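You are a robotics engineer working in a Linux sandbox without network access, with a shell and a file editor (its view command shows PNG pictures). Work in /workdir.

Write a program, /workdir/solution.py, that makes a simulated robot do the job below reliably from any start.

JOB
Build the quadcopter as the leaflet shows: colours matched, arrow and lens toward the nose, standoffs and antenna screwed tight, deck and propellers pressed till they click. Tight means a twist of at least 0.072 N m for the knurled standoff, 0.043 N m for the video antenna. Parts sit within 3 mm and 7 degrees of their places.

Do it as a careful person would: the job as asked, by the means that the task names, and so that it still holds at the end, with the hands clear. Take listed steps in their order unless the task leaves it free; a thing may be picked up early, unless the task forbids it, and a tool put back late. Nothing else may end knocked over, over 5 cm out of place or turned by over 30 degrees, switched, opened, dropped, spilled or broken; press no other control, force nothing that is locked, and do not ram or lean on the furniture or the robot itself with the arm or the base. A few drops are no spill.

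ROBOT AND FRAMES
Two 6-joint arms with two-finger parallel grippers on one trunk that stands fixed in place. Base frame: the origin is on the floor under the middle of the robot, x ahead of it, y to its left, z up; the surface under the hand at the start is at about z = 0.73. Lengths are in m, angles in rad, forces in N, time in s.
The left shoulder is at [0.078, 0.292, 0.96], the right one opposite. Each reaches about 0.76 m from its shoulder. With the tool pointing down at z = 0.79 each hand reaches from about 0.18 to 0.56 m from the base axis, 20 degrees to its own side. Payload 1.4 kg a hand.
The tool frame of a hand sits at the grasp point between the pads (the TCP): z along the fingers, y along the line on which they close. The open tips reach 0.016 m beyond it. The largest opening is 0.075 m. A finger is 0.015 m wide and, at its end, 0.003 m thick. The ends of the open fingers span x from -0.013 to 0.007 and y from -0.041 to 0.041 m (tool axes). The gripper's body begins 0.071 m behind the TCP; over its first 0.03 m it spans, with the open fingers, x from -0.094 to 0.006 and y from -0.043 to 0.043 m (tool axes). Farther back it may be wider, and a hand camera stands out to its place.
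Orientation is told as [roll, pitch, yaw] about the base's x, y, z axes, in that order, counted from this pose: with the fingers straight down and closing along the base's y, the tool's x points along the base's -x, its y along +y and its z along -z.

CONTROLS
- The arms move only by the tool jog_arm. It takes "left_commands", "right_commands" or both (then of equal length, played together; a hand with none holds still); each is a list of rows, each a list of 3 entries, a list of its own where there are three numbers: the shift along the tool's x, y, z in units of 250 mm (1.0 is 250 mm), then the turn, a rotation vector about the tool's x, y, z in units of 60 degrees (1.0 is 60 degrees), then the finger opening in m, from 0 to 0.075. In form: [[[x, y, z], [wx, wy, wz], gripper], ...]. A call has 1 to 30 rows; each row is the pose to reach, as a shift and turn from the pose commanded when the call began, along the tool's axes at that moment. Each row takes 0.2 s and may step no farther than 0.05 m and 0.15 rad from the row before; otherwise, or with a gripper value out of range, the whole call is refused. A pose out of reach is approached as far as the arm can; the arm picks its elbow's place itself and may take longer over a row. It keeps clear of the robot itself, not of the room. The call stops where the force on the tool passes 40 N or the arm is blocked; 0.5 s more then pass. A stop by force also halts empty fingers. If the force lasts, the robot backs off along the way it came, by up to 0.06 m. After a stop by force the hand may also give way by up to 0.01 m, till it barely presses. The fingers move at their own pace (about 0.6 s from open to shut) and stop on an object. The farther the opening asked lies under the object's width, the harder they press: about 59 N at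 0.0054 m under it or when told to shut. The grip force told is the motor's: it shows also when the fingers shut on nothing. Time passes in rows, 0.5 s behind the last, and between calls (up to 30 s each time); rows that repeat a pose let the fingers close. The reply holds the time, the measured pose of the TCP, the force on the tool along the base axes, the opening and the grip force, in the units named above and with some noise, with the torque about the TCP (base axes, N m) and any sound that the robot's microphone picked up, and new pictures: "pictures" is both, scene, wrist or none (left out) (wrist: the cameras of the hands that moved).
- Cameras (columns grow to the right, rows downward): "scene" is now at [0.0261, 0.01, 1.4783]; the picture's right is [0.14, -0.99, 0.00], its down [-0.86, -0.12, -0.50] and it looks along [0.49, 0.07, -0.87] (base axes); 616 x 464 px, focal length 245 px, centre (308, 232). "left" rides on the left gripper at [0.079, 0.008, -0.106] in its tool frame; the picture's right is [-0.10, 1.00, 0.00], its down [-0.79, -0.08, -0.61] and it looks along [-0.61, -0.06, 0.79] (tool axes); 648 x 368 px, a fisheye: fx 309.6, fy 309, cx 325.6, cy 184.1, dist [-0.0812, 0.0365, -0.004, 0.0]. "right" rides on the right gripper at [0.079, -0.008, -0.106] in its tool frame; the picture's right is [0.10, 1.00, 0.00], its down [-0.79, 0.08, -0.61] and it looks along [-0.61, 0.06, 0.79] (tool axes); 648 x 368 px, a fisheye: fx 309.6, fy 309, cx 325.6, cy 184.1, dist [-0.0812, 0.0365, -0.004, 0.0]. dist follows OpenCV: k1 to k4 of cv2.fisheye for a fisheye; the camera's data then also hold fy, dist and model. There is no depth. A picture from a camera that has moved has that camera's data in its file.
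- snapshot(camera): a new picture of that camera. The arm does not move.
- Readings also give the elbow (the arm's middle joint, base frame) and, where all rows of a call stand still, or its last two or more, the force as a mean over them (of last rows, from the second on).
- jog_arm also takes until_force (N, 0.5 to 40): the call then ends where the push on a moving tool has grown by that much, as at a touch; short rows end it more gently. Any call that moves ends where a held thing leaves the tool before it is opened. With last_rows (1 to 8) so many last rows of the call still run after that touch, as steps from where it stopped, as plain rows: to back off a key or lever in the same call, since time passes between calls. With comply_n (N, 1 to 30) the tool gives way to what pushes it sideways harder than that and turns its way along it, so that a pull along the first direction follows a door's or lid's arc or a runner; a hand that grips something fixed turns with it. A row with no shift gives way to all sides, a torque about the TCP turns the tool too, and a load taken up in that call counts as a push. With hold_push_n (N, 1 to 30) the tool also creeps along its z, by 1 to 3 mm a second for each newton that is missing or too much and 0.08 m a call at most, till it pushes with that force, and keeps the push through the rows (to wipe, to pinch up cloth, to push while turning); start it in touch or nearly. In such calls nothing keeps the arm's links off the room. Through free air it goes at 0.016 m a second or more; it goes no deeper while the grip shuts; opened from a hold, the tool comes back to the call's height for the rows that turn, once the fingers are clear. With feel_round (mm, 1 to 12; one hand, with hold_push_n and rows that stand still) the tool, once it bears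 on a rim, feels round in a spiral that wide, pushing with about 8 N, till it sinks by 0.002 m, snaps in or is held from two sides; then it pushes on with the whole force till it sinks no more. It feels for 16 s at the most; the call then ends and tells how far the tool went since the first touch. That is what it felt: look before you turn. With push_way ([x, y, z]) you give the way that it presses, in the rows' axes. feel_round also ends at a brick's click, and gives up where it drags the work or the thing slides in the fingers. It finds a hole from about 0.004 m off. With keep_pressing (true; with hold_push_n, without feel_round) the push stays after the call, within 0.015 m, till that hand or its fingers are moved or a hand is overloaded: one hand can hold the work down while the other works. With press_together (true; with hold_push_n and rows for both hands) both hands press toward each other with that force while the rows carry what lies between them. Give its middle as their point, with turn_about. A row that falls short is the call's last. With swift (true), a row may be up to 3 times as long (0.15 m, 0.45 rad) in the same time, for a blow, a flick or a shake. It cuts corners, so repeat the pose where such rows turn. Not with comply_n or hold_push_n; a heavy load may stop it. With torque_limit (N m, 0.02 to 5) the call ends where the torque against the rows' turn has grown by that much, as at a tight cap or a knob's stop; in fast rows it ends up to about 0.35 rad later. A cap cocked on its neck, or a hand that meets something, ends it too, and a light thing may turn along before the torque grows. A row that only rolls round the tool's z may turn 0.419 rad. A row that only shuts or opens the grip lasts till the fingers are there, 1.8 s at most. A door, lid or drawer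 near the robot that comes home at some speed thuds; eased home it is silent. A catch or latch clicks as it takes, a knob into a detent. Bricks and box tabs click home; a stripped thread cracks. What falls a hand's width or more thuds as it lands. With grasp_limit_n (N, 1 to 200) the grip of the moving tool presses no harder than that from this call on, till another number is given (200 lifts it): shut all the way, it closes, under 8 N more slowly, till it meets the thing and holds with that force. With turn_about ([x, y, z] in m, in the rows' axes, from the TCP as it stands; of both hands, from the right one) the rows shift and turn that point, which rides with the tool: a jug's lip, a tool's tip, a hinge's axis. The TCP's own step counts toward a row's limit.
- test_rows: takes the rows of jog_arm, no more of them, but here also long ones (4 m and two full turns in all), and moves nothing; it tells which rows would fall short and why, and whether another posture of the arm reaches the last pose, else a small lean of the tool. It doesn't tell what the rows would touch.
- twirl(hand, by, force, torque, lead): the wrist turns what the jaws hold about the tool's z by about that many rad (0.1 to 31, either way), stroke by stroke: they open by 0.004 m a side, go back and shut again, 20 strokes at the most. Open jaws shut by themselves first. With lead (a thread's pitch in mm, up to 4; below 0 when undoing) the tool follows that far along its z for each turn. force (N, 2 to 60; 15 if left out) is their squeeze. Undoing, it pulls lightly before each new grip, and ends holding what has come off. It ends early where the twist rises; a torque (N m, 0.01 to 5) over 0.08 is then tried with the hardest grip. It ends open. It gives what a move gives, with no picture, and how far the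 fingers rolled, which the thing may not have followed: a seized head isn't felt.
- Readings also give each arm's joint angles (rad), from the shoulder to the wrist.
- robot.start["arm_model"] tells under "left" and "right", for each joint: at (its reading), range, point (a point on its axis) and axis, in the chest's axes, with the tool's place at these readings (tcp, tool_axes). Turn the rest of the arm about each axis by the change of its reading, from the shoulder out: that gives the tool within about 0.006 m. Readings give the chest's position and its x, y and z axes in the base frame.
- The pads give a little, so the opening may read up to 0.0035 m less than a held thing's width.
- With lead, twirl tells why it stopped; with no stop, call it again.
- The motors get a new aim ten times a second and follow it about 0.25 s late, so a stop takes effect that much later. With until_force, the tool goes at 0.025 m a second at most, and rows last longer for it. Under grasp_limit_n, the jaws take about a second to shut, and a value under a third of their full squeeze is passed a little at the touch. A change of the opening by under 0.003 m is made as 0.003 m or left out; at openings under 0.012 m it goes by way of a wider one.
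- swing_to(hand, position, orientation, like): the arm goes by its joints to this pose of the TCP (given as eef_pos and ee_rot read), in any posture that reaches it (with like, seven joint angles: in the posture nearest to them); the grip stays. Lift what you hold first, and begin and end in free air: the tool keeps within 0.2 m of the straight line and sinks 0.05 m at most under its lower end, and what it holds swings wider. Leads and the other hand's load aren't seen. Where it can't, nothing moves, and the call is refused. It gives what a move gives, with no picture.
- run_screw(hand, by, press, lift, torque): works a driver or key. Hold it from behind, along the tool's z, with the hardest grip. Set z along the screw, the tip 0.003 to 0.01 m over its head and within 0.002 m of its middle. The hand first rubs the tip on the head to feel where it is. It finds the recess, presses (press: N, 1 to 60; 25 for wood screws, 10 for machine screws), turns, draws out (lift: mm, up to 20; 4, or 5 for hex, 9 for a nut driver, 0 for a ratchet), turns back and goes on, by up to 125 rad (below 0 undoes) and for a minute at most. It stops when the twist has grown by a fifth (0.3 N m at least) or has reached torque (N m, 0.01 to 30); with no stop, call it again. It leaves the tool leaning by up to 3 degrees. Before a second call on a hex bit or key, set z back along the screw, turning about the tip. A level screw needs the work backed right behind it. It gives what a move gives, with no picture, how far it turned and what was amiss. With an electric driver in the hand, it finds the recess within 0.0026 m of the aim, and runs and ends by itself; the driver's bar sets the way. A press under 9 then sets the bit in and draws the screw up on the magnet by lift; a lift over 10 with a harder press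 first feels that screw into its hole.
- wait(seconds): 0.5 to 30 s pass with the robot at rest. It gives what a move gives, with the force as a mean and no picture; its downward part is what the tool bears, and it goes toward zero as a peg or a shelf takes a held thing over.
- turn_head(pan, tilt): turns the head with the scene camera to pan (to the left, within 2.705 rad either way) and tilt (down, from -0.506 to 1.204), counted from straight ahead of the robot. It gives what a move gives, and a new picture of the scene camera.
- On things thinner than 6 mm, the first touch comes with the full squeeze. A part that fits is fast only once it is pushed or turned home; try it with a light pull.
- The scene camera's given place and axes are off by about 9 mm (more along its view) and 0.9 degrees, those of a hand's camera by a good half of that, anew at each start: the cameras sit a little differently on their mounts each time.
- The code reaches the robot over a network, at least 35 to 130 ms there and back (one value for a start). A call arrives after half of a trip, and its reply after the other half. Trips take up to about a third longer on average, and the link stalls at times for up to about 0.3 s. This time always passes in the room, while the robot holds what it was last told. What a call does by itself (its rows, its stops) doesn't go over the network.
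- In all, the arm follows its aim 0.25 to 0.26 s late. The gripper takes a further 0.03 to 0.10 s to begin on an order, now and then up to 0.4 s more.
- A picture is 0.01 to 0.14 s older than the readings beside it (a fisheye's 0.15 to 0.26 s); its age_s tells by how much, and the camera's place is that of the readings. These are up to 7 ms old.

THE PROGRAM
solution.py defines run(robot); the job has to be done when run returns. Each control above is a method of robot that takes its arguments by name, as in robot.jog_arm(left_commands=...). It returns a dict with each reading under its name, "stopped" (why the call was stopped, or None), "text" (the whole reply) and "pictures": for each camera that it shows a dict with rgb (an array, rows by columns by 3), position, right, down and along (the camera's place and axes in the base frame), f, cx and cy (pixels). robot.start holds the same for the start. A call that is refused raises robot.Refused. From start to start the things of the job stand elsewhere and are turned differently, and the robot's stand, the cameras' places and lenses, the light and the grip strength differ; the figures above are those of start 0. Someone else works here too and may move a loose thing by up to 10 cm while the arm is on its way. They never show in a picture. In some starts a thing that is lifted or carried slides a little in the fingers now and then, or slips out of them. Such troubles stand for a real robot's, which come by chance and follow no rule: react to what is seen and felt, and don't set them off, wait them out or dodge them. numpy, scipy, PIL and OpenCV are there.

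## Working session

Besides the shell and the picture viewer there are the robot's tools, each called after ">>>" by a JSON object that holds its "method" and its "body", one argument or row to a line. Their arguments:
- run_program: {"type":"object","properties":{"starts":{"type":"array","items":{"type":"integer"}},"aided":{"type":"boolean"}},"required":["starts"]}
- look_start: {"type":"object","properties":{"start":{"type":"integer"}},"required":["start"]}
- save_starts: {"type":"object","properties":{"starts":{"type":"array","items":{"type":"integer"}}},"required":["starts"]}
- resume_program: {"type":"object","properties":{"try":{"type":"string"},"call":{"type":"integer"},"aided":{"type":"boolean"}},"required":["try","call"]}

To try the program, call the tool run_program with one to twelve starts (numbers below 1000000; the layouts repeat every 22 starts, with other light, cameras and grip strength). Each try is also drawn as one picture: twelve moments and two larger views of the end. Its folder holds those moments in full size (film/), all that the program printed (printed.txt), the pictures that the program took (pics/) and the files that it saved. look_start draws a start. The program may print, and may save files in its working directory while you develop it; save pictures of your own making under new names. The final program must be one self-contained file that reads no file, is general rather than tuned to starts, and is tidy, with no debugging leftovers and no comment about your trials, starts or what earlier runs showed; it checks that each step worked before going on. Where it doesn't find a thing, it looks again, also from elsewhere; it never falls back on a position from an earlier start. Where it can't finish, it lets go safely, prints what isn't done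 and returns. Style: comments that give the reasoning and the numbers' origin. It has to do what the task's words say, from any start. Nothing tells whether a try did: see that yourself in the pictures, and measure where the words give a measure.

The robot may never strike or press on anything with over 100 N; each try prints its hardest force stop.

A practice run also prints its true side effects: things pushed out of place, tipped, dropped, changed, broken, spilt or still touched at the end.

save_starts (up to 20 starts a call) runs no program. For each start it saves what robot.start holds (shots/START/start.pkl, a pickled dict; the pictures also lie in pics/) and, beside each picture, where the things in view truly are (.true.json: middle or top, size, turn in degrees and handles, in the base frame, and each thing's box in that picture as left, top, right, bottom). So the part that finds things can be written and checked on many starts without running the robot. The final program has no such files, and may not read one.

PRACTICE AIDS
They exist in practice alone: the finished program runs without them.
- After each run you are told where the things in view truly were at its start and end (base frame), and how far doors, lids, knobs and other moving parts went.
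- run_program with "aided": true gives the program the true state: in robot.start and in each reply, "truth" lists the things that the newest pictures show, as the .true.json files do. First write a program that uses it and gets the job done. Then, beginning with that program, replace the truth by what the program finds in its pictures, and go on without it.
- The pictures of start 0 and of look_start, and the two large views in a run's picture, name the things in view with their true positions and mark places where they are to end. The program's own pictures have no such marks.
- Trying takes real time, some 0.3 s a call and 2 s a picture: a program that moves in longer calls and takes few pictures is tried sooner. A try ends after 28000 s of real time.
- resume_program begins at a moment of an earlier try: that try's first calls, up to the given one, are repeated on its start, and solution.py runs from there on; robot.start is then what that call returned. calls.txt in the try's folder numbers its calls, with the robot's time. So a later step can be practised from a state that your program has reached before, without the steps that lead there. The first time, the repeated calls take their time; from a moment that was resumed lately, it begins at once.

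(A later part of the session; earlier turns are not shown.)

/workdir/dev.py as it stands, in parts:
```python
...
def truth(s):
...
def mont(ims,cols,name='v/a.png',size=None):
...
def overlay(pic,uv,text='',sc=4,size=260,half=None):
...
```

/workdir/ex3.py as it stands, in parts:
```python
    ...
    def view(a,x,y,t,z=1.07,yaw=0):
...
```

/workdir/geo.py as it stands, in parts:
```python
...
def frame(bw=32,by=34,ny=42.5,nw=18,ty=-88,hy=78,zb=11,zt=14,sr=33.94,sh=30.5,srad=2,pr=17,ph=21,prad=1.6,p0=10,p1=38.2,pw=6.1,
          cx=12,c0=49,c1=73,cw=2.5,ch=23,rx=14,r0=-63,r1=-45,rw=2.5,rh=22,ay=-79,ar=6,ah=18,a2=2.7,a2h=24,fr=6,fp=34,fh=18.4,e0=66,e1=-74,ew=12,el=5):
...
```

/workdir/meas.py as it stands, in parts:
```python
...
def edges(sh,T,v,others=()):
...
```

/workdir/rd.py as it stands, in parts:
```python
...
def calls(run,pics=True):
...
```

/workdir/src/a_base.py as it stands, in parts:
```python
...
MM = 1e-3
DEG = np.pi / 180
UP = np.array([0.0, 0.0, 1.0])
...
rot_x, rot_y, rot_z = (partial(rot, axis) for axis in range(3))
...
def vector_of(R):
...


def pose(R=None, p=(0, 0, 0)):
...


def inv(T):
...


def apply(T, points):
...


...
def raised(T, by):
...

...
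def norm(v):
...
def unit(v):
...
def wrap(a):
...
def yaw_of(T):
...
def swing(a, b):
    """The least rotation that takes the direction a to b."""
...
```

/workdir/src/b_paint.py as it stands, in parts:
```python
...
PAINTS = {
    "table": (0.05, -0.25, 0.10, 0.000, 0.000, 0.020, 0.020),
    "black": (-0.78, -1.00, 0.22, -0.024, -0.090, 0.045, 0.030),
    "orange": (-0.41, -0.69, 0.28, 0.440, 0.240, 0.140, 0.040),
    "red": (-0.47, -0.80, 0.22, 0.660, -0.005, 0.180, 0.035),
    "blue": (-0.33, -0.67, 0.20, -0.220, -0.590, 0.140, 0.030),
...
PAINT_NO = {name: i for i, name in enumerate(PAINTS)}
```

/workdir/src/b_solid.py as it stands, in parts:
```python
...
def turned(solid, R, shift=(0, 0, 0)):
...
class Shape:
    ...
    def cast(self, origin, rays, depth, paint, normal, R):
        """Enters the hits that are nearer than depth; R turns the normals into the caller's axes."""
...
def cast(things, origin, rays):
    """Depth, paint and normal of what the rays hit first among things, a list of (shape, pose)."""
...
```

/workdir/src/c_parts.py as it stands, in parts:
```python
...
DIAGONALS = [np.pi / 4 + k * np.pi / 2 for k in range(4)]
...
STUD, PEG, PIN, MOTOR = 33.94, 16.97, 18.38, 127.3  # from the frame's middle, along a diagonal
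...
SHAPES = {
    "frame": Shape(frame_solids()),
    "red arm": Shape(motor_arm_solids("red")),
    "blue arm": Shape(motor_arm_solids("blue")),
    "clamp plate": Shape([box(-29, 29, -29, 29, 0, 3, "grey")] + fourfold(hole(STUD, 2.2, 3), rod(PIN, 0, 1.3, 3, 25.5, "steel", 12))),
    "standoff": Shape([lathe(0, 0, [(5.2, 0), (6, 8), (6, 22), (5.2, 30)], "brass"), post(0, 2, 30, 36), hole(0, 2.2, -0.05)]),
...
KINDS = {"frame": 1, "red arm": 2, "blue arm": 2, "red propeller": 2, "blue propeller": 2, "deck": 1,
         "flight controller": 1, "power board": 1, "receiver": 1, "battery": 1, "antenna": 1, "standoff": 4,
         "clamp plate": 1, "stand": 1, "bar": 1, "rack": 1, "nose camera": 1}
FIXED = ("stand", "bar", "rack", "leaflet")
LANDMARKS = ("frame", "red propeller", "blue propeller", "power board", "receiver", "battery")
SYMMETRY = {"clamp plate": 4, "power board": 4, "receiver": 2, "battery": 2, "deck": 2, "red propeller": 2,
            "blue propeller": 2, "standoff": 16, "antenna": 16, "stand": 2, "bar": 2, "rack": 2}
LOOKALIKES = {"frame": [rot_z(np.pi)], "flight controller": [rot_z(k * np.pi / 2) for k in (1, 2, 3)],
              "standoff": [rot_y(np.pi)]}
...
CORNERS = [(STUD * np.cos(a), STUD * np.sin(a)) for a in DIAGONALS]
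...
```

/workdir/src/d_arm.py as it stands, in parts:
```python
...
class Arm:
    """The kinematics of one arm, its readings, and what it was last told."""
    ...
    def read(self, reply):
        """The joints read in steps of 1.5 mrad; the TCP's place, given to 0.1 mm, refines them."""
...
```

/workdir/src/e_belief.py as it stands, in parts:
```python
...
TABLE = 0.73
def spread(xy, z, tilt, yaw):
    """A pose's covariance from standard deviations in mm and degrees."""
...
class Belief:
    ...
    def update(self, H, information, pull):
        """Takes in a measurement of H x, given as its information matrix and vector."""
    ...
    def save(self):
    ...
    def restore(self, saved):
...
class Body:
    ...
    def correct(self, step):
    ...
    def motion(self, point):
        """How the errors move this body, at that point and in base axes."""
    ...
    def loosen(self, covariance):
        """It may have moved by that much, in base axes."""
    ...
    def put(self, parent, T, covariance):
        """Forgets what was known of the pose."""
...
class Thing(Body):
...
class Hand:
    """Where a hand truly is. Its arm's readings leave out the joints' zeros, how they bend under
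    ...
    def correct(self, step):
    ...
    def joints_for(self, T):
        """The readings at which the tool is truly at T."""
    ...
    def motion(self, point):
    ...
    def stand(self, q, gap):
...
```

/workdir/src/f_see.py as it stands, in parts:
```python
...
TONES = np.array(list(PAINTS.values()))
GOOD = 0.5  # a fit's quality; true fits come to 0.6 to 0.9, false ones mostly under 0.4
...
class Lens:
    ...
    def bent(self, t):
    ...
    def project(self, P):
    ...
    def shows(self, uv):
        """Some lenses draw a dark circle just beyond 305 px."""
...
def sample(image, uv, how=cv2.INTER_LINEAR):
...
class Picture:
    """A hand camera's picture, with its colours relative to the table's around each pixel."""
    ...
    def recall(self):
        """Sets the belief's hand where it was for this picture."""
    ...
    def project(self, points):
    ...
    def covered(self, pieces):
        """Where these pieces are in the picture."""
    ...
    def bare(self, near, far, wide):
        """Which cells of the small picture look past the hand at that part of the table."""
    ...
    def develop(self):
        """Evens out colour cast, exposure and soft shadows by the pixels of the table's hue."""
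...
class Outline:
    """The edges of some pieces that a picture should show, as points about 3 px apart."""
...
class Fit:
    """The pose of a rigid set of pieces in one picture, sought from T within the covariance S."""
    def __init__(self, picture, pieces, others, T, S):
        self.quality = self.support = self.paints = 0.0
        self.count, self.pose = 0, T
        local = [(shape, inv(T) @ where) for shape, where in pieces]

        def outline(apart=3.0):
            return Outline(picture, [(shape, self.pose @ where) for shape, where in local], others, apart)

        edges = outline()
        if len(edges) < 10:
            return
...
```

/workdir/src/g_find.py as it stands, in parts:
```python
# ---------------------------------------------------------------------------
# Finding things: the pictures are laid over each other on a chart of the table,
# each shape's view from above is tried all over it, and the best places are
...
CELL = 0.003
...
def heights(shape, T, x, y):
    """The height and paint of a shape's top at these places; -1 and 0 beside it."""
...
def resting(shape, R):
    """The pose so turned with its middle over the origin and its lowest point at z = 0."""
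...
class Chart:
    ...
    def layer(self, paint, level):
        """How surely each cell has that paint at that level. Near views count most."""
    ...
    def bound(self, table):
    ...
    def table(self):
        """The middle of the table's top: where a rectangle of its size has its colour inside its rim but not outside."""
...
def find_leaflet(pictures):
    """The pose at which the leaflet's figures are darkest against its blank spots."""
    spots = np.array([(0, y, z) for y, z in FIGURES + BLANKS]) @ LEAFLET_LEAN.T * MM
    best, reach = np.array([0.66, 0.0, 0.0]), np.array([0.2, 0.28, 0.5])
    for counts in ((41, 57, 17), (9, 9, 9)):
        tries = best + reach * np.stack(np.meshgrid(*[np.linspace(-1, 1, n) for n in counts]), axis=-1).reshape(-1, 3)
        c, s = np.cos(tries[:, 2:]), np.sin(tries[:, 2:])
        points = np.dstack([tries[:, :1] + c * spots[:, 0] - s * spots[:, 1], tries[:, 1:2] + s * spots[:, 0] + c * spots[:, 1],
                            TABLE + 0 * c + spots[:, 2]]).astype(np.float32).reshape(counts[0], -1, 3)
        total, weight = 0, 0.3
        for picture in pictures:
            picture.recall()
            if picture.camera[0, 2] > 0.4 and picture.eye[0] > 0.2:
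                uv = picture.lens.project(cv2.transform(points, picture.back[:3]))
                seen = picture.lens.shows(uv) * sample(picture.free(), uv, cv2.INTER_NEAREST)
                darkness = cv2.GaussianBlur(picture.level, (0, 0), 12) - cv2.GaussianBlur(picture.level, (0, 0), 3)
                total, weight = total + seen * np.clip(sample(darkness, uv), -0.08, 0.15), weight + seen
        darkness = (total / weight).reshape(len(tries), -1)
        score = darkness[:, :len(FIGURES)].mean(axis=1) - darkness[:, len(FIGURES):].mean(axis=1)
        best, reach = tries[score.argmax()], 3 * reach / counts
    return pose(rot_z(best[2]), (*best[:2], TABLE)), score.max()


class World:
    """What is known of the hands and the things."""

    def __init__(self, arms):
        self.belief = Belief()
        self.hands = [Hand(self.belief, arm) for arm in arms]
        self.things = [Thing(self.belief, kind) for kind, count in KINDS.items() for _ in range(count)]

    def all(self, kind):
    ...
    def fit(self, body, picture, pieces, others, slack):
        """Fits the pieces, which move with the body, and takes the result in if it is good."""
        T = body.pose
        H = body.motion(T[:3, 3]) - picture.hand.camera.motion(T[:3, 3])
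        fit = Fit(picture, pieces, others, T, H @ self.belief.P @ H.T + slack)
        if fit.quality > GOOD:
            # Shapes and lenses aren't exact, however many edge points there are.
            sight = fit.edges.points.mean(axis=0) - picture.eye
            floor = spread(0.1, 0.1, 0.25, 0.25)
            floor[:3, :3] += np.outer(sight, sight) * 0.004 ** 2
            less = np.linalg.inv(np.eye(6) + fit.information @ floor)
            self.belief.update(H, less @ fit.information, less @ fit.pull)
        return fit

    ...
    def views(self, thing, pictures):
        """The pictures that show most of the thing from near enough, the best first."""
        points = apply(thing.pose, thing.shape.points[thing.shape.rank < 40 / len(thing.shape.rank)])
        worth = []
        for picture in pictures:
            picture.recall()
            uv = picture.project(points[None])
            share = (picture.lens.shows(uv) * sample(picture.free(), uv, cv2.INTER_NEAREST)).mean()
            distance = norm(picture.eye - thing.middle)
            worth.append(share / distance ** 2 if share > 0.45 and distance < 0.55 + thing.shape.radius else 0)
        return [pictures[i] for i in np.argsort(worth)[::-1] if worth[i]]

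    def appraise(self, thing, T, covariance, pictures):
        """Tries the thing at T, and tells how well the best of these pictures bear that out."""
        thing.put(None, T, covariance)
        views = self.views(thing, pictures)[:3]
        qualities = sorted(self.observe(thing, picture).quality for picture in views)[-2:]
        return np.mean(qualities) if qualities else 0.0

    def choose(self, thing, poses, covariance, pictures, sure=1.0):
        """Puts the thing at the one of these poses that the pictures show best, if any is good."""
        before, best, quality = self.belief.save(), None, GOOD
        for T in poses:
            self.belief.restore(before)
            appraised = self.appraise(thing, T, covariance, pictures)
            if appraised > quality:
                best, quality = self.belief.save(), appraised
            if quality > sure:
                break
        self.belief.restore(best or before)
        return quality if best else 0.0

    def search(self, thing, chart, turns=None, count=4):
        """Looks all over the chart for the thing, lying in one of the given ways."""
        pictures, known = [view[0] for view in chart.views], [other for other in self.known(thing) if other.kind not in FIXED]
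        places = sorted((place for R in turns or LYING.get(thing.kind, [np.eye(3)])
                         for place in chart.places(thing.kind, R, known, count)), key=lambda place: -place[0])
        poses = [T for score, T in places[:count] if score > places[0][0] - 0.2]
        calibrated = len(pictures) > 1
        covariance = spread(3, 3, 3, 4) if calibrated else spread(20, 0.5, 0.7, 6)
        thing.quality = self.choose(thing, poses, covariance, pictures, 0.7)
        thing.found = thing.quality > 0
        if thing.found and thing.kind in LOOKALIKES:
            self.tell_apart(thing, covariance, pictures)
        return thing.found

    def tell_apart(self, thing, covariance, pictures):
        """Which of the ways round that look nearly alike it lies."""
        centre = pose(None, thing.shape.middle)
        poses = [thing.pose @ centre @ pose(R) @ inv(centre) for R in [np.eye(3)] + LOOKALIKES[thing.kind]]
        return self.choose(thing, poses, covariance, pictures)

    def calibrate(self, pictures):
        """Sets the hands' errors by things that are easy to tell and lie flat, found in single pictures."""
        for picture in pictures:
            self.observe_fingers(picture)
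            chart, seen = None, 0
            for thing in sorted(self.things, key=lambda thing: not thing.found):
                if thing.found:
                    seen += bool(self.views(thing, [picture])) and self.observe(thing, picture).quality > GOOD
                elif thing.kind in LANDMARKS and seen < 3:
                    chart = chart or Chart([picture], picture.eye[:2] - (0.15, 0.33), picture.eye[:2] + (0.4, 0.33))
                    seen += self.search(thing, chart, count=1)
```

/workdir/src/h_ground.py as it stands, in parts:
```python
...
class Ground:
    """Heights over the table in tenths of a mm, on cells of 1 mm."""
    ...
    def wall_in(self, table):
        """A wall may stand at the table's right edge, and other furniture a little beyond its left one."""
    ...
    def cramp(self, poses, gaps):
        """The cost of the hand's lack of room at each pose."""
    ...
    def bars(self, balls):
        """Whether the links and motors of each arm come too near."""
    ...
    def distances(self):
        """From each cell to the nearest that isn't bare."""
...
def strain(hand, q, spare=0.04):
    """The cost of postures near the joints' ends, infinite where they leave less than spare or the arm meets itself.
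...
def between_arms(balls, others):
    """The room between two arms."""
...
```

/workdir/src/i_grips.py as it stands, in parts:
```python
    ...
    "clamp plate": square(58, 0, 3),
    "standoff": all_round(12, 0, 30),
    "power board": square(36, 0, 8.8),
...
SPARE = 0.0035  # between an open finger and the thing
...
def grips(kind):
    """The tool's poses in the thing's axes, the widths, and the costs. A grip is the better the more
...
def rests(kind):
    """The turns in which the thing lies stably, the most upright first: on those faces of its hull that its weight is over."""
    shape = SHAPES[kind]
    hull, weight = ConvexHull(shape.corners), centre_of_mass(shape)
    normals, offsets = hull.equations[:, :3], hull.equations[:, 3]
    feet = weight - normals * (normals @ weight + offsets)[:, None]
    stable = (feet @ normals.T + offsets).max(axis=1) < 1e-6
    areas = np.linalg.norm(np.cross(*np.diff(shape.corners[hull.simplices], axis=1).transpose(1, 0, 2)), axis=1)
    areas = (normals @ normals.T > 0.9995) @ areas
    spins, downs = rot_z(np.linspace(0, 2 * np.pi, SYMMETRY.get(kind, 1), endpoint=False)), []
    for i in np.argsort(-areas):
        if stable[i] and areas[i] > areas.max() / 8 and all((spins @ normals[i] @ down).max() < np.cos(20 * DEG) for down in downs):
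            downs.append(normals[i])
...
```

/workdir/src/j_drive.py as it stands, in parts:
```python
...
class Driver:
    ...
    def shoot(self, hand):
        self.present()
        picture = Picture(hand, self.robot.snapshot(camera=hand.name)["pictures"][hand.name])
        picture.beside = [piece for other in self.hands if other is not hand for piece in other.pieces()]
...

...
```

```bash
cd /workdir && rm -f .gitignore && ./py - <<'E'
s=open('src/g_find.py').read()
a=s.index('class World:')
head=s[:a]
open('src/g_find.py','w').write(head.rstrip()+'\n')
E
cat > src/j_world.py <<'E'


# ---------------------------------------------------------------------------
# What is known of the hands and the things.
# ---------------------------------------------------------------------------

STILL = np.zeros((6, 6))


def evidence(S, information, pull):
    """The log likelihood of a measurement of errors with the covariance S."""
    A = np.eye(6) + S @ information
    return (pull @ np.linalg.solve(A, S @ pull) - np.linalg.slogdet(A)[1]) / 2


def spins(kind):
    """The turns about its z that leave a thing the same."""
    return rot_z(np.linspace(0, 2 * np.pi, SYMMETRY.get(kind, 1), endpoint=False))


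class World:
    def __init__(self, arms):
        self.belief = Belief()
        self.hands = [Hand(self.belief, arm) for arm in arms]
        self.things = [Thing(self.belief, kind) for kind, count in KINDS.items() for _ in range(count)]
        self.frame, self.leaflet = self.all("frame")[0], Thing(self.belief, "leaflet")
        self.table = self.site = None

    def all(self, kind):
        return [thing for thing in self.things if thing.kind == kind]

    def known(self, *but):
        return [thing for thing in self.things + [self.leaflet] if thing.found and thing not in but]

    def other(self, hand):
        return self.hands[hand is self.hands[0]]

    def ground(self, *but):
        half = SHAPES["table"].high[:2] + (0.1, 0.15)
        ground = Ground([piece for thing in self.known(*but) for piece in thing.pieces()], self.table[:2] - half, self.table[:2] + half)
        ground.wall_in(self.table)
        return ground

    def fit(self, body, picture, pieces, others, slack, maybe=STILL):
        """Fits the pieces, which move with the body, and takes the result in if it is good.
        maybe: how far the body would have gone if something has moved it."""
        T = body.pose
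        H = body.motion(T[:3, 3]) - picture.hand.camera.motion(T[:3, 3])
        S = H @ self.belief.P @ H.T
        fit = Fit(picture, pieces, others, T, S + slack + maybe)
        if fit.quality > GOOD:
            # Shapes and lenses aren't exact, however many edge points there are.
            sight = fit.edges.points.mean(axis=0) - picture.eye
            floor = spread(0.1, 0.1, 0.25, 0.25)
            floor[:3, :3] += np.outer(sight, sight) * 0.004 ** 2
            less = np.linalg.inv(np.eye(6) + fit.information @ floor)
            measured = less @ fit.information, less @ fit.pull
            fit.shifted = evidence(S + maybe, *measured) > evidence(S, *measured) + 1
            if fit.shifted:
                body.loosen(maybe)
            self.belief.update(H, *measured)
        return fit

    def observe_fingers(self, picture):
        picture.recall()
        hand = picture.hand
        others = [piece for thing in self.known() if norm(thing.middle - hand.pose[:3, 3]) < 0.12 for piece in thing.pieces()]
        return self.fit(hand, picture, hand.pieces()[:2], hand.pieces()[2:] + others, spread(0.5, 0.5, 0.1, 0.1))

    def observe(self, thing, picture, maybe=STILL):
        """The frame is fitted along with all that is built on it."""
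        picture.recall()
        along = [other for other in self.known(thing) if other.built and thing is self.frame]
        near = [other for other in self.known(thing, *along)
                if norm(other.middle - thing.middle) < other.shape.radius + thing.shape.radius + 0.06]
        others = [piece for body in near + [picture.hand] for piece in body.pieces()] + picture.beside
        pieces = [piece for body in [thing] + along for piece in body.pieces()]
        return self.fit(thing, picture, pieces, others, spread(0.5, 0.5, 0.3, 0.3), maybe)

    def views(self, thing, pictures):
        """The pictures that show most of the thing from near enough, the best first."""
        points = apply(thing.pose, thing.shape.points[thing.shape.rank < 40 / len(thing.shape.rank)])
        worth = []
        for picture in pictures:
            picture.recall()
            uv = picture.project(points[None])
            share = (picture.lens.shows(uv) * sample(picture.free(), uv, cv2.INTER_NEAREST)).mean()
            distance = norm(picture.eye - thing.middle)
            worth.append(share / distance ** 2 if share > 0.45 and distance < 0.55 + thing.shape.radius else 0)
        return [pictures[i] for i in np.argsort(worth)[::-1] if worth[i]]

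    def appraise(self, thing, T, covariance, pictures):
        """Tries the thing at T, and tells how well the best of these pictures bear that out."""
        thing.put(thing.parent, T, covariance)
        views = self.views(thing, pictures)[:3] if len(pictures) > 1 else pictures
        qualities = sorted(self.observe(thing, picture).quality for picture in views)[-2:]
        return np.mean(qualities) if qualities else 0.0

    def choose(self, thing, poses, covariance, pictures, sure=1.0, least=GOOD):
        """Puts the thing at the one of these poses that the pictures show best, if any is good."""
        before, best, quality = self.belief.save(), None, least
        for T in poses:
            self.belief.restore(before)
            appraised = self.appraise(thing, T, covariance, pictures)
            if appraised > quality:
                best, quality = self.belief.save(), appraised
            if quality > sure:
                break
        self.belief.restore(best or before)
        return quality if best else 0.0

    def search(self, thing, chart, turns=None, count=8):
        """Looks all over the chart for the thing, lying in one of the given ways."""
        pictures, known = [view[0] for view in chart.views], [other for other in self.known(thing) if other.kind not in FIXED]
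        usual = rests(thing.kind)[thing.kind == "standoff"]
        places = sorted((place for R in turns or [usual] for place in chart.places(thing.kind, R, known, count)), key=lambda place: -place[0])
        poses = [T for score, T in places[:count] if score > places[0][0] - 0.2]
        covariance = spread(3, 3, 3, 4) if len(pictures) > 1 else spread(20, 0.5, 0.7, 6)
        thing.parent = None
        thing.quality = self.choose(thing, poses, covariance, pictures, 0.7)
        thing.found = thing.quality > 0
        if thing.found and thing.kind in LOOKALIKES:
            self.tell_apart(thing, covariance, pictures)
        return thing.found

    def tell_apart(self, thing, covariance, pictures):
        """Which of the ways round that look nearly alike it lies."""
        centre = pose(None, thing.shape.middle)
        poses = [thing.pose @ centre @ pose(R) @ inv(centre) for R in [np.eye(3)] + LOOKALIKES[thing.kind]]
        return self.choose(thing, poses, covariance, pictures)

    def overlapping(self, thing):
        """The other things that are over or under this one."""
        x, y, _ = apply(thing.pose, thing.shape.points[thing.shape.rank < 150 / len(thing.shape.rank)]).T
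        return [other for other in self.known(thing) if norm(other.middle - thing.middle) < other.shape.radius + thing.shape.radius
                and (heights(other.shape, other.pose, x, y)[0] > 0).any()]

    def lay(self, thing):
        """A thing that seems to rest on the bare table in one of its stable ways does so exactly."""
        T = thing.pose
        downs = np.vstack([spins(thing.kind) @ -R[2] for R in rests(thing.kind)])
        down = downs[np.argmin(downs @ T[2, :3])]
        height = ((thing.shape.corners - thing.shape.middle) @ down).max()
        miss = np.r_[TABLE + height - thing.middle[2], vector_of(swing(T[:3, :3] @ down, -UP))[:2]]
        H, noise = thing.motion(thing.middle)[2:5], np.diag(np.array([0.3 * MM, 0.3 * DEG, 0.3 * DEG]) ** 2)
        if miss @ np.linalg.solve(H @ self.belief.P @ H.T + 9 * noise, miss) < 20 and not self.overlapping(thing):
            self.belief.update(H, np.linalg.inv(noise), np.linalg.solve(noise, miss))

    def calibrate(self, pictures):
        """Sets the hands' errors by things that are easy to tell and lie flat, found in single pictures."""
        for hand in self.hands:
            cells = []
            for picture in pictures:
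                if picture.hand is hand:
                    picture.recall()
                    cells.append(picture.small[picture.bare(0.33, 0.62, 0.42)])
            cells = np.vstack(cells)
            hand.white = np.median(cells / cells.mean(axis=1, keepdims=True), axis=0).astype(np.float32)
        for picture in pictures:
            picture.recall()
            self.observe_fingers(picture.develop())
            chart, seen = None, 0
            for thing in sorted(self.things, key=lambda thing: not thing.found):
                if thing.found:
                    seen += bool(self.views(thing, [picture])) and self.observe(thing, picture).quality > GOOD
                elif thing.kind in LANDMARKS and seen < 3:
                    chart = chart or Chart([picture], picture.eye[:2] - (0.15, 0.33), picture.eye[:2] + (0.4, 0.33))
                    seen += self.search(thing, chart, count=1)

    def take_stock(self, pictures):
        self.calibrate(pictures)
        chart = Chart(pictures)
        self.table = chart.table()
        chart.bound(self.table)
        for thing in self.things:
            thing.found = False
        self.leaflet.put(None, find_leaflet(pictures), STILL)
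        self.leaflet.found = True
        for thing in self.things:
            self.search(thing, chart)
        for thing in self.known(self.leaflet):
            self.lay(thing)
E
sed -i 's/    return pose(rot_z(best\[2\]), (\*best\[:2\], TABLE)), score.max()/    return pose(rot_z(best[2]), (*best[:2], TABLE))/' src/g_find.py
sed -i 's/        self.count, self.pose = 0, T/        self.count, self.pose, self.shifted = 0, T, False/' src/f_see.py
./py - <<'E'
s=open('/workdir/src/i_grips.py').read()
s=s.replace('''    spins, downs = rot_z(np.linspace(0, 2 * np.pi, SYMMETRY.get(kind, 1), endpoint=False)), []
''','''    downs = []
''').replace('(spins @ normals[i] @ down)','(spins(kind) @ normals[i] @ down)')
open('/workdir/src/i_grips.py','w').write(s)
E
mv src/j_drive.py src/l_drive.py
cat > src/k_plan.py <<'E'


# ---------------------------------------------------------------------------
# Plans: which hand and grip, where to set a thing down in between, where to build.
# ---------------------------------------------------------------------------

HOVER = 0.045  # a hand looks from this far above where it is to go
RELEASE = 0.0016  # between a finger and the thing that it lets go


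def leaning(poses):
    """The cost of a hand's lean, and of one finger standing lower than the other."""
    lean, roll = np.arccos(np.clip(-poses[..., 2, 2], -1, 1)), np.arcsin(np.minimum(np.abs(poses[..., 2, 1]), 1))
    cost = (np.maximum(lean - 10 * DEG, 0) / (30 * DEG)) ** 2 + (roll / (16 * DEG)) ** 2
    return np.where((lean < 64 * DEG) & (roll < 40 * DEG), cost, np.inf)


def best_few(costs, count):
    i = np.argsort(costs)[:count]
    return i[np.isfinite(costs[i])]


def footprint():
    """Points all over the frame with its arms on, and where the fingers will hold these."""
    arms = [(r, w) for r in range(45, 141, 12) for w in (-8, 8)] + [(MOTOR, 15), (MOTOR, -15), (58, 18), (58, -18)]
    body = [(x, y) for x in (-18, 0, 18) for y in range(-88, 80, 11)] + [(x, y) for x in (-36, 36) for y in (-24, -8, 8, 24)]
    flat = np.vstack([body] + [np.array(arms) @ rot_z(a)[:2, :2].T for a in DIAGONALS])
    return np.c_[flat, np.zeros(len(flat))] * MM


FOOTPRINT = footprint()


def rooms(world, sites, things):
    """How far the quadcopter, built at each site, stays from each of the things."""
    half, cells = SHAPES["table"].high[:2], None
    for thing in things:
        ground = Ground(thing.pieces(), (0.1, -0.35), (0.7, 0.35))
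        if cells is None:
            cells = ground.cells(FOOTPRINT @ sites[:, :3, :3].transpose(0, 2, 1) + sites[:, None, :3, 3]) @ (ground.top.shape[1], 1)
        yield ground.distances().take(cells).min(axis=1) if ground.top.any() else np.ones(len(sites))


def choose_sites(world):
    """Poses for the frame and their costs: clear of what is fixed, with few things to be put aside, with the
    screws where the right hand can turn them upright (0.47 m from its shoulder) and the motors in the left's reach."""
    x, y, yaw = (v.ravel() for v in np.meshgrid(np.arange(0.29, 0.455, 0.01), np.arange(-0.15, 0.125, 0.01), np.arange(36) * 10 * DEG))
    sites = np.concatenate([world.frame.pose[None], pose(rot_z(yaw), np.c_[x, y, TABLE + 0 * x])])
    cost = np.r_[0, np.full(len(x), 1.0)]
    screws, motors = CORNERS + [(0, -79)], [(MOTOR * np.cos(a), MOTOR * np.sin(a)) for a in DIAGONALS]
    for hand, points, far, scale in ((world.hands[1], screws, 0.41, 0.025), (world.hands[0], motors, 0.5, 0.05)):
        at = (sites[:, :2, :2] @ np.transpose(points) * MM).transpose(0, 2, 1) + sites[:, None, :2, 3]
        reach = np.linalg.norm(at - hand.arm.base[:2], axis=2)
        cost += ((np.maximum(reach - far, 0) / scale) ** 2).max(axis=1) + ((np.maximum(0.3 - reach, 0) / 0.04) ** 2).max(axis=1)
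    cost += (np.maximum(world.table[0] - SHAPES["table"].high[0] + 0.04 - at[..., 0].min(axis=1), 0) / 0.01) ** 2
    keep = np.r_[0, np.flatnonzero(cost < 16)]
    sites, cost, things = sites[keep], cost[keep], world.known(world.frame)
    for thing, room in zip(things, rooms(world, sites, things)):
        if thing.kind in FIXED + ("antenna",):
            cost += np.where(room < 0.006, np.inf, 3 * np.maximum(1 - room / (0.08 if thing is world.leaflet else 0.03), 0) ** 2)
        else:
            cost += np.clip((0.03 - room) / 0.018, 0, 1) ** 2 * 1.5
    chosen = [0]
    for i in best_few(cost, 3000):
        if len(chosen) < 12 and all(abs(wrap(yaw_of(sites[i]) - yaw_of(sites[k]))) > 15 * DEG for k in chosen[1:]):
            chosen.append(i)
    return sites[chosen], cost[chosen]


class Plan:
    def __init__(self, cost=np.inf, hand=None, grip=None, width=None, goal=None, number=None):
        """goal: where this grip takes the thing; number: which of the targets that is, or None for a stop on the way."""
        self.cost, self.hand, self.grip, self.width, self.goal, self.number = cost, hand, grip, width, goal, number


class Planner:
    """Weighs all the grips on one thing."""

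    def __init__(self, world, thing, shunned=()):
        """shunned: (hand, tool pose) that have failed."""
        self.world, self.thing, self.shunned = world, thing, shunned
        self.grips, self.widths, self.costs = grips(thing.kind)
        self.ground = world.ground(thing)
        own = self.costs + self.alone(thing.pose)
        self.starts = {hand: self.reach(hand, thing.pose[None], own, SPARE, 2500)[0] for hand in world.hands}

    def alone(self, T):
        """The costs that the thing's own shape and its tilt give the grips."""
        tools, middle = T @ self.grips, apply(T, self.thing.shape.middle)[:2]
        cost = leaning(tools)
        i = np.flatnonzero(np.isfinite(cost))
        cost[i] += 0.3 * Ground([(self.thing.shape, T)], middle - 0.15, middle + 0.15).cramp(tools[i], self.widths[i] + 2 * SPARE)
        return cost

    def posture(self, hand, tools):
        q, other = hand.joints_for(tools), self.world.other(hand).arm
        cost = strain(hand, q)
        i = np.flatnonzero(np.isfinite(cost))
        balls = hand.arm.balls(q[i])
        cost[i] = np.maximum(cost[i], strain(hand, hand.joints_for(raised(tools[i], HOVER))))
        cost[i[self.ground.bars(balls) | (between_arms(balls, other.balls(other.parked)) < 0.01)]] = np.inf
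        for failed, T in self.shunned:
            if failed is hand:
                near = (np.linalg.norm(tools[:, :3, 3] - T[:3, 3], axis=1) < 0.04) * (tools[:, :3, :3] * T[:3, :3]).sum(axis=(1, 2))
                cost += 4 * np.exp((near - 3) / 0.15)
        return cost

    def reach(self, hand, poses, costs, spare, count):
        """The costs, with those of taking each grip on the thing at each of the poses. Only so many of
        the best postures have their room checked."""
        i = np.flatnonzero(np.isfinite(costs))
        tools = (poses[:, None] @ self.grips[i]).reshape(-1, 4, 4)
        rough = np.tile(costs[i], len(poses)) + self.posture(hand, tools)
        order, full = best_few(rough, 20 * count), np.full(len(rough), np.inf)
        for k in range(0, len(order), count):
            j = order[k:k + count]
            if full.min() < rough[j[0]] + 1:
                break
            full[j] = rough[j] + self.ground.cramp(tools[j], self.widths[i[j % len(i)]] + 2 * spare)
        result = np.full((len(poses), len(costs)), np.inf)
        result[:, i] = full.reshape(len(poses), len(i))
        return result

    def best(self, costs, goals, numbers):
        """The cheapest plan, from each hand's costs by goal and grip."""
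        hand = min(costs, key=lambda hand: costs[hand].min())
        k, g = np.unravel_index(costs[hand].argmin(), costs[hand].shape)
        return Plan(costs[hand][k, g], hand, self.grips[g], self.widths[g], goals[k], numbers[k])

    def spots(self):
        """Free places on the table, away from where the quadcopter is built."""
        ground, room = self.ground, self.thing.shape.radius
        free = ground.distances()[::10, ::10]
        at = np.dstack(np.meshgrid(*[ground.low[k] + np.arange(free.shape[k]) * 0.01 for k in (0, 1)], indexing="ij"))
        free = np.minimum(free, (SHAPES["table"].high[:2] - np.abs(at - self.world.table[:2])).min(axis=2) - 0.01)
        if self.world.site is not None:
            site = apply(self.world.site, FOOTPRINT)[:, :2]
            free = np.minimum(free, np.linalg.norm(at[:, :, None] - site, axis=3).min(axis=2) - 0.01)
        reach = np.array([np.abs(np.linalg.norm(at - hand.arm.base[:2], axis=2) - 0.37) for hand in self.world.hands])
        cost = np.where(free > room + 0.008, np.maximum(room + 0.05 - free, 0) / 0.02 + (reach.min(axis=0) / 0.1) ** 2
                        + reach.max(axis=0) / 0.15 + np.linalg.norm(at - self.thing.middle[:2], axis=2), np.inf)
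        spots = []
        while len(spots) < 7 and np.isfinite(cost.min()):
            spots.append(at.reshape(-1, 2)[cost.argmin()])
            cost[np.linalg.norm(at - spots[-1], axis=2) < 0.07] = np.inf
        return spots

    def by_way_of(self, R, ends):
        """The best plan to set the thing down so turned. ends: each hand's costs of the grips at the targets."""
        rest = resting(self.thing.shape, R)
        stops = np.array([pose(rot_z(k * np.pi / 6), (*spot, TABLE)) @ rest for spot in self.spots() for k in range(12)])
        if not len(stops):
            return Plan()
        own = self.alone(stops[0])

        def there(costs, spare):
            few = {hand: np.where(np.isin(np.arange(len(own)), best_few(costs[hand] + own, 800)[::8]), costs[hand] + own, np.inf) for hand in costs}
            return {hand: self.reach(hand, stops, few[hand], spare, 4000) for hand in costs}

        # Where no grip leads on to a target, a stop that is more upright and nearer is still a step ahead.
        onward = np.full(len(stops), 25 + 10 * np.arccos(np.clip(R[2, 2], -1, 1))) if ends else np.zeros(len(stops))
        for costs in there(ends, SPARE).values():
            onward = np.minimum(onward, costs.min(axis=1))
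        return self.best({hand: costs + onward[:, None] + 3 for hand, costs in there(self.starts, RELEASE).items()}, stops, [None] * len(stops))

    def aside(self):
        """A plan to put the thing out of the way as it lies."""
        return self.by_way_of(max(rests(self.thing.kind), key=lambda R: (spins(self.thing.kind) @ R[2] @ self.thing.pose[2, :3]).max()), {})

    def onto(self, targets, extra=0, upright=False):
        """A plan to take the thing to one of the targets, or a step toward it. upright: with the tool along its axis."""
        own = self.alone(targets[0])
        if upright:
            own[self.grips[:, 2, 2] > -0.9999] = np.inf
        extra, numbers = np.reshape(extra, (-1, 1)), range(len(targets))
        plan = self.best({hand: self.reach(hand, targets, start + own, RELEASE, 2500) + extra for hand, start in self.starts.items()}, targets, numbers)
        if plan.cost > 12:
            ends = {hand: (self.reach(hand, targets, self.costs + own, RELEASE, 4000) + extra).min(axis=0) for hand in self.starts}
            for R in rests(self.thing.kind):
                if R[2, 2] > min(self.thing.pose[2, 2], 0.9) - 0.3 and plan.cost > 12 + 20 * (R[2, 2] < 0.9):
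                    plan = min(plan, self.by_way_of(R, ends), key=lambda plan: plan.cost)
        return plan
E
cat > boot.py <<'E'
exec(open('dev.py').read())
S9=[44,45,46,47,48,49,57,58,59,60,61,62]
def load(s,run='009',n=16):
    C=calls(f'{run}_start{s}');W=World([Arm(n,C[0][2]) for n in('left','right')]);pics=[]
    for name,kw,r,*_ in C[1:]:
        if name=='snapshot':
            h=W.hands[kw['camera']=='right'];p=Picture(h,r['pictures'][h.name]);p.beside=W.hands[kw['camera']!='right'].pieces();pics.append(p)
            if len(pics)==n: break
        else:
            for h in W.hands: h.arm.read(r);h.stand(h.arm.q,h.arm.gap)
    return W,pics
KEEP=('local','errors','found','quality','built','white','q','gap')
def state(W):
    B=W.belief.bodies
    return W.belief.P.copy(),[{**{k:v for k,v in vars(b).items() if k in KEEP},'_p':B.index(b.parent) if getattr(b,'parent',None) is not None else None} for b in B],W.table,W.site
def set_state(W,st):
    B=W.belief.bodies;W.belief.P=st[0].astype(float);W.table,W.site=st[2:4]
    for b,v in zip(B,st[1]):
        v=dict(v);p=v.pop('_p');vars(b).update(v)
        if hasattr(b,'parent'): b.parent=None if p is None else B[p]
    for h in W.hands: h.correct(0)
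def reload(s,pics=True):
    if pics: W,pics=load(s)
    else:
        r=pickle.load(open('shots/0/start.pkl','rb'));W=World([Arm(n,r) for n in('left','right')]);pics=[]
    set_state(W,pickle.load(open(f'v/w{s}.pkl','rb')))
    for p in pics: p.recall();p.develop()
    return W,pics
def rays_at(lens,uv):
    flat=(uv-lens.centre)/lens.f;a=np.linspace(0,1.5,200);off=np.interp(np.linalg.norm(flat,axis=-1),lens.bent(a),a)[...,None]
    return np.concatenate([unit(flat)*np.sin(off),np.cos(off)],axis=-1)
def pixels(p,pieces,others):
    m=p.covered(pieces);v,u=np.nonzero(cv2.dilate(m,np.ones((5,5),np.uint8)));r=rays_at(p.lens,np.c_[u,v].astype(float))@p.camera[:3,:3].T
    d,pa,n=cast(pieces,p.eye,r);d2=cast(others,p.eye,r)[0];pa=np.where(d<d2,pa,0)
    lab=np.zeros(m.shape,np.uint8);lab[v,u]=pa;k=np.ones((3,3),np.uint8)
    ok=(cv2.erode(lab,k)==cv2.dilate(lab,k))[v,u]&(pa>0)&p.lens.shows(np.c_[u,v])
    return np.c_[pa,n[:,2],p.level[v,u],p.hue[v,u]][ok]
def compare(W,s,least=.66):
    T=truth(s);out=[]
    for t in W.things:
        c=[x for x in T if x[0]==t.kind]
        if not t.found: out.append(t.kind+' MISSING');continue
        txt='%s %.2f'%(t.kind[:3]+t.kind.split()[-1][:1],t.quality)
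        if c:
            x=min(c,key=lambda x:norm(apply(x[1],t.shape.middle)-t.middle));d=norm(apply(x[1],t.shape.middle)-t.middle)/MM;n=SYMMETRY.get(t.kind,1)
            a=wrap((yaw_of(t.pose)-yaw_of(x[1]))*n)/n/DEG
            if d>18 or abs(a)>6: txt+=' OFF %.0f/%.0f'%(d,a)
        if t.quality<least or 'OFF' in txt: out.append(txt)
    return ', '.join(out)
def show(W,t,p,size=220,**kw):
    p.recall();e=Outline(p,t.pieces(),p.hand.pieces()+[x for o in W.known(t) for x in o.pieces()]);return overlay(p,e.uv if len(e) else p.project(t.middle[None]),size=size,**kw)
E
cat > t2.py <<'E'
exec(open('boot.py').read())
for s in map(int,sys.argv[1:]):
    W,pics=load(s);t=time.time();W.take_stock(pics);print(s,round(time.time()-t),compare(W,s),flush=True)
    pickle.dump(state(W),open(f'v/w{s}.pkl','wb'))
E
(./py t2.py 44 45 46 47 48 49 > v/o1.txt 2>&1 & ./py t2.py 57 58 59 60 61 62 > v/o2.txt 2>&1; wait; cat v/o1.txt v/o2.txt)
```

```text
44 37 reda 0.62, decd 0.65, powb 0.56, batb 0.54 OFF 793/32, stas 0.60
45 23 reda 0.65, reda 0.64, decd 0.54, powb 0.63, battery MISSING, stas 0.63, stas 0.57, standoff MISSING, clap 0.63, nosc 0.70 OFF 8/14
46 24 reda 0.63, reda 0.60, blua 0.64, decd 0.58, flight controller MISSING, power board MISSING, stas 0.66, stas 0.63, clap 0.57
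47 24 reda 0.64, blua 0.63, powb 0.66, recr 0.70 OFF 8/13, battery MISSING, stas 0.64, stas 0.60, standoff MISSING, barb 0.59
48 21 decd 0.65, powb 0.63, battery MISSING, stas 0.53, standoff MISSING
49 24 blua 0.66, blua 0.66, decd 0.66, powb 0.55, recr 0.61 OFF 5/24, battery MISSING, stas 0.61, stas 0.60, stas 0.60, nosc 0.72 OFF 3/8
57 40 powb 0.65, battery MISSING, stas 0.65, stas 0.59
58 22 powb 0.63, stas 0.63, stas 0.56
59 23 reda 0.64, decd 0.65, power board MISSING, battery MISSING, stas 0.59, stas 0.57, stas 0.56, clap 0.55
60 23 decd 0.60, flic 0.64, batb 0.50 OFF 577/61, stas 0.62, clamp plate MISSING, nose camera MISSING
61 25 decd 0.66, powb 0.55, recr 0.50 OFF 13/85, battery MISSING, stas 0.62, stas 0.61, stas 0.58, barb 0.64
62 23 blua 0.65, decd 0.65, battery MISSING, stas 0.64, stas 0.63, stas 0.60, clap 0.60
```

```bash
cd /workdir && cat > t4.py <<'E'
exec(open('boot.py').read())
ims=[]
for s in (45,47):
    W,pics=reload(s);ch=Chart(pics);ch.bound(W.table)
    T=[t for t in truth(s) if t[0]=='battery'][0][1];print(T[:2,3])
    pl=ch.places('battery',np.eye(3),[t for t in W.known() if t.kind not in FIXED],8)
    print([(round(float(a),2),P[:2,3]) for a,P in pl])
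    for pa,lv in (('pack',3),('print',3),('table',0)):
        im=cv2.cvtColor((255*np.clip(ch.layer(PAINT_NO[pa],lv),0,1)).astype(np.uint8),cv2.COLOR_GRAY2BGR);im[ch.beyond,0]=120
        c=((T[1::-1,3]-(ch.y[0,0],ch.x[0,0]))/CELL).astype(int);cv2.circle(im,c.tolist(),18,(0,255,0),1);ims.append(np.ascontiguousarray(im[::-1,::-1]))
mont(ims,3)
E
./py t4.py
```

```text
[ 0.42 -0.34]
[(0.84, array([0.49, 0.47])), (0.83, array([0.51, 0.47])), (0.82, array([0.36, 0.47])), (0.82, array([0.56, 0.47])), (0.82, array([0.53, 0.47])), (0.8, array([0.34, 0.47])), (0.8, array([0.65, 0.47])), (0.8, array([0.58, 0.47]))]
[ 0.54 -0.06]
[(0.84, array([0.58, 0.52])), (0.84, array([0.61, 0.52])), (0.83, array([0.55, 0.52])), (0.82, array([0.7 , 0.52])), (0.82, array([0.57, 0.52])), (0.82, array([0.5 , 0.52])), (0.82, array([0.72, 0.52])), (0.81, array([0.53, 0.52]))]
```

View /workdir/v/a.png

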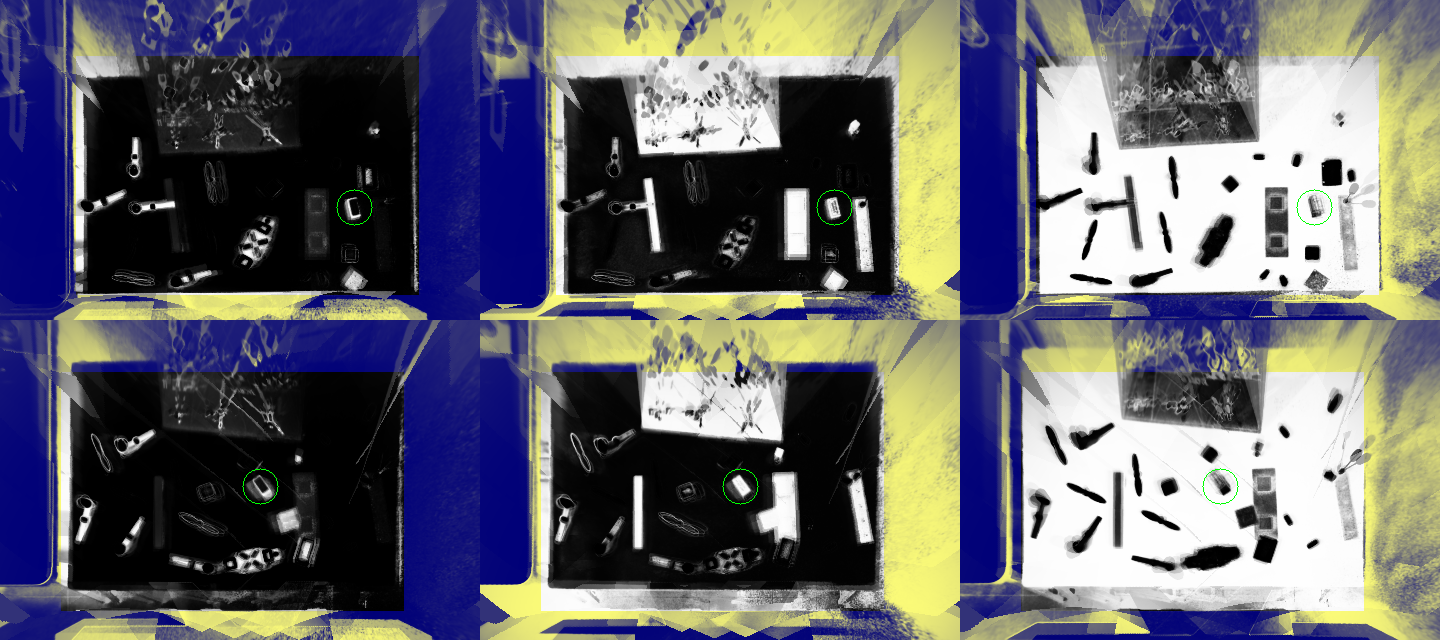

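```bash
cd /workdir && cat > learn.py <<'E'
exec(open('boot.py').read())
D={};Q={}
for s in map(int,sys.argv[2:]):
    W,pics=reload(s)
    b=W.all('battery')[0];T=[t for t in truth(s) if t[0]=='battery'][0][1];b.found=W.choose(b,[T],spread(8,2,1,3),pics)>0;b.quality=.7
    for t in W.known(W.leaflet):
        if t.quality<.55: continue
        for p in W.views(t,pics)[:3]:
            f=W.observe(t,p)
            if f.quality>GOOD:
                Q.setdefault(t.kind,[]).append((f.support,f.paints))
                p.recall();D.setdefault(t.kind,[]).append(pixels(p,t.pieces(),p.hand.pieces()+p.beside+[x for o in W.known(t) for x in o.pieces()]))
pickle.dump((D,Q),open(f'v/px{sys.argv[1]}.pkl','wb'))
E
cat > learn2.py <<'E'
exec(open('boot.py').read())
D={};Q={}
for k in (0,1):
    d,q=pickle.load(open(f'v/px{k}.pkl','rb'))
    for kind in d: D.setdefault(kind,[]).extend(d[kind]);Q.setdefault(kind,[]).extend(q[kind])
names=list(PAINTS);np.set_printoptions(precision=3)
for kind in D:
    X=np.vstack(D[kind]);print(kind,np.mean(Q[kind],0))
    for pa in np.unique(X[:,0]).astype(int):
        x=X[X[:,0]==pa]
        if len(x)<150: continue
        top=x[x[:,1]>.7,2];side=x[x[:,1]<.4,2];h=np.median(x[:,3:],0);u=unit(h);sd=lambda v:(np.percentile(v,88)-np.percentile(v,12))/2.35 if len(v)>20 else 0
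        print('   %-7s'%names[pa],len(x),np.array([np.median(top) if len(top) else 0,np.median(side) if len(side) else 0,sd(top),*h,sd(x[:,3:]@u),sd(x[:,3:]@[-u[1],u[0]])]),TONES[pa])
E
(./py learn.py 0 44 45 46 47 48 49 & ./py learn.py 1 57 58 59 60 61 62; wait); ./py learn2.py
```

```text
frame [0.605 0.777]
   black   73199 [-0.885 -1.023  0.155 -0.016 -0.105  0.047  0.053] [-0.78  -1.     0.22  -0.024 -0.09   0.045  0.03 ]
   orange  9349 [-0.296 -0.638  0.135  0.493  0.296  0.082  0.022] [-0.41 -0.69  0.28  0.44  0.24  0.14  0.04]
   red     4543 [-0.437  0.     0.06   0.725 -0.02   0.087  0.019] [-0.47  -0.8    0.22   0.66  -0.005  0.18   0.035]
   blue    4618 [-0.287  0.     0.061 -0.24  -0.652  0.059  0.012] [-0.33 -0.67  0.2  -0.22 -0.59  0.14  0.03]
   steel   537 [ 0.019  0.221  0.174 -0.018 -0.096  0.083  0.084] [-0.05 -0.3   0.35 -0.02 -0.09  0.07  0.09]
   brass   1385 [-0.485 -0.411  0.205  0.145  0.344  0.06   0.016] [-0.3  -0.55  0.28  0.14  0.33  0.11  0.03]
red arm [0.566 0.798]
   black   43568 [-0.846 -1.054  0.192 -0.024 -0.093  0.03   0.013] [-0.78  -1.     0.22  -0.024 -0.09   0.045  0.03 ]
   red     32037 [-0.572 -0.732  0.209  0.742 -0.002  0.106  0.025] [-0.47  -0.8    0.22   0.66  -0.005  0.18   0.035]
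   steel   198 [-0.111 -0.599  0.21   0.211 -0.044  0.15   0.056] [-0.05 -0.3   0.35 -0.02 -0.09  0.07  0.09]
blue arm [0.59  0.822]
   black   39559 [-0.816 -1.069  0.177 -0.029 -0.102  0.025  0.008] [-0.78  -1.     0.22  -0.024 -0.09   0.045  0.03 ]
   blue    29358 [-0.395 -0.648  0.19  -0.241 -0.627  0.084  0.016] [-0.33 -0.67  0.2  -0.22 -0.59  0.14  0.03]
   steel   206 [-0.05  -0.543  0.173 -0.09  -0.293  0.136  0.012] [-0.05 -0.3   0.35 -0.02 -0.09  0.07  0.09]
   hole    153 [-1.185 -1.649  0.438  0.001 -0.002  0.052  0.039] [-1.    -1.5    0.3   -0.01  -0.03   0.05   0.035]
red propeller [0.794 0.904]
   red     38570 [-0.456 -0.881  0.186  0.712 -0.006  0.131  0.026] [-0.47  -0.8    0.22   0.66  -0.005  0.18   0.035]
blue propeller [0.753 0.911]
   blue    32610 [-0.348 -0.805  0.18  -0.221 -0.615  0.101  0.016] [-0.33 -0.67  0.2  -0.22 -0.59  0.14  0.03]
deck [0.569 0.714]
   black   33115 [-1.117 -1.061  0.183  0.013 -0.067  0.042  0.073] [-0.78  -1.     0.22  -0.024 -0.09   0.045  0.03 ]
   orange  10812 [-0.352 -0.676  0.146  0.502  0.305  0.082  0.024] [-0.41 -0.69  0.28  0.44  0.24  0.14  0.04]
flight controller [0.692 0.772]
   purple  14465 [-0.3   -0.646  0.08   0.11  -0.6    0.094  0.011] [-0.28  -0.5    0.22   0.09  -0.5    0.17   0.025]
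   label   2394 [ 0.523  0.     0.068 -0.037 -0.135  0.021  0.011] [ 0.34   0.     0.22  -0.024 -0.08   0.06   0.035]
power board [0.542 0.696]
   green   12849 [-0.656  0.     0.181 -0.351  0.192  0.091  0.083] [-0.6   -0.7    0.2   -0.29   0.185  0.11   0.06 ]
   slate   166 [ 0.    -0.748  0.    -0.053  0.027  0.03   0.033] [-0.45  -0.68   0.22  -0.045 -0.01   0.06   0.06 ]
receiver [0.61  0.911]
   yellow  8592 [-0.044 -0.386  0.129  0.149  0.544  0.094  0.013] [-0.1  -0.35  0.18  0.15  0.55  0.1   0.02]
battery [0.79  0.868]
   pack    16817 [-0.522 -0.884  0.126 -0.023 -0.063  0.036  0.013] [-0.5   -0.9    0.18  -0.035 -0.12   0.045  0.025]
   print   15077 [ 0.303  0.     0.202 -0.026 -0.043  0.017  0.009] [ 0.3   -0.3    0.16  -0.024 -0.07   0.035  0.02 ]
antenna [0.653 0.795]
   black   381 [ 0.    -1.161  0.     0.007  0.04   0.059  0.029] [-0.78  -1.     0.22  -0.024 -0.09   0.045  0.03 ]
   brass   868 [-0.099 -0.354  0.272  0.14   0.354  0.07   0.013] [-0.3  -0.55  0.28  0.14  0.33  0.11  0.03]
   teal    5001 [-0.291 -0.366  0.136 -0.479  0.035  0.078  0.023] [-0.35 -0.6   0.22 -0.4   0.    0.13  0.04]
standoff [0.562 0.766]
   steel   157 [ 0.058  0.     0.219 -0.002 -0.011  0.049  0.014] [-0.05 -0.3   0.35 -0.02 -0.09  0.07  0.09]
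   brass   18085 [-0.153 -0.283  0.163  0.184  0.466  0.053  0.011] [-0.3  -0.55  0.28  0.14  0.33  0.11  0.03]
clamp plate [0.501 0.877]
   grey    48421 [-0.017 -0.23   0.124 -0.051 -0.119  0.019  0.006] [-0.1   -0.3    0.1   -0.047 -0.11   0.022  0.014]
stand [0.725 0.953]
   white   285911 [ 0.317  0.024  0.114 -0.03  -0.079  0.01   0.004] [ 0.36  -0.18   0.14  -0.036 -0.08   0.024  0.014]
bar [0.545 0.835]
   white   102056 [ 0.391 -0.002  0.1   -0.029 -0.08   0.02   0.004] [ 0.36  -0.18   0.14  -0.036 -0.08   0.024  0.014]
rack [0.643 0.928]
   white   113483 [ 0.323  0.071  0.104 -0.028 -0.061  0.011  0.006] [ 0.36  -0.18   0.14  -0.036 -0.08   0.024  0.014]
nose camera [0.655 0.874]
   white   9748 [ 0.411 -0.145  0.062 -0.038 -0.089  0.029  0.006] [ 0.36  -0.18   0.14  -0.036 -0.08   0.024  0.014]
   hole    1563 [-1.026 -1.108  0.156 -0.016 -0.055  0.036  0.015] [-1.    -1.5    0.3   -0.01  -0.03   0.05   0.035]
```

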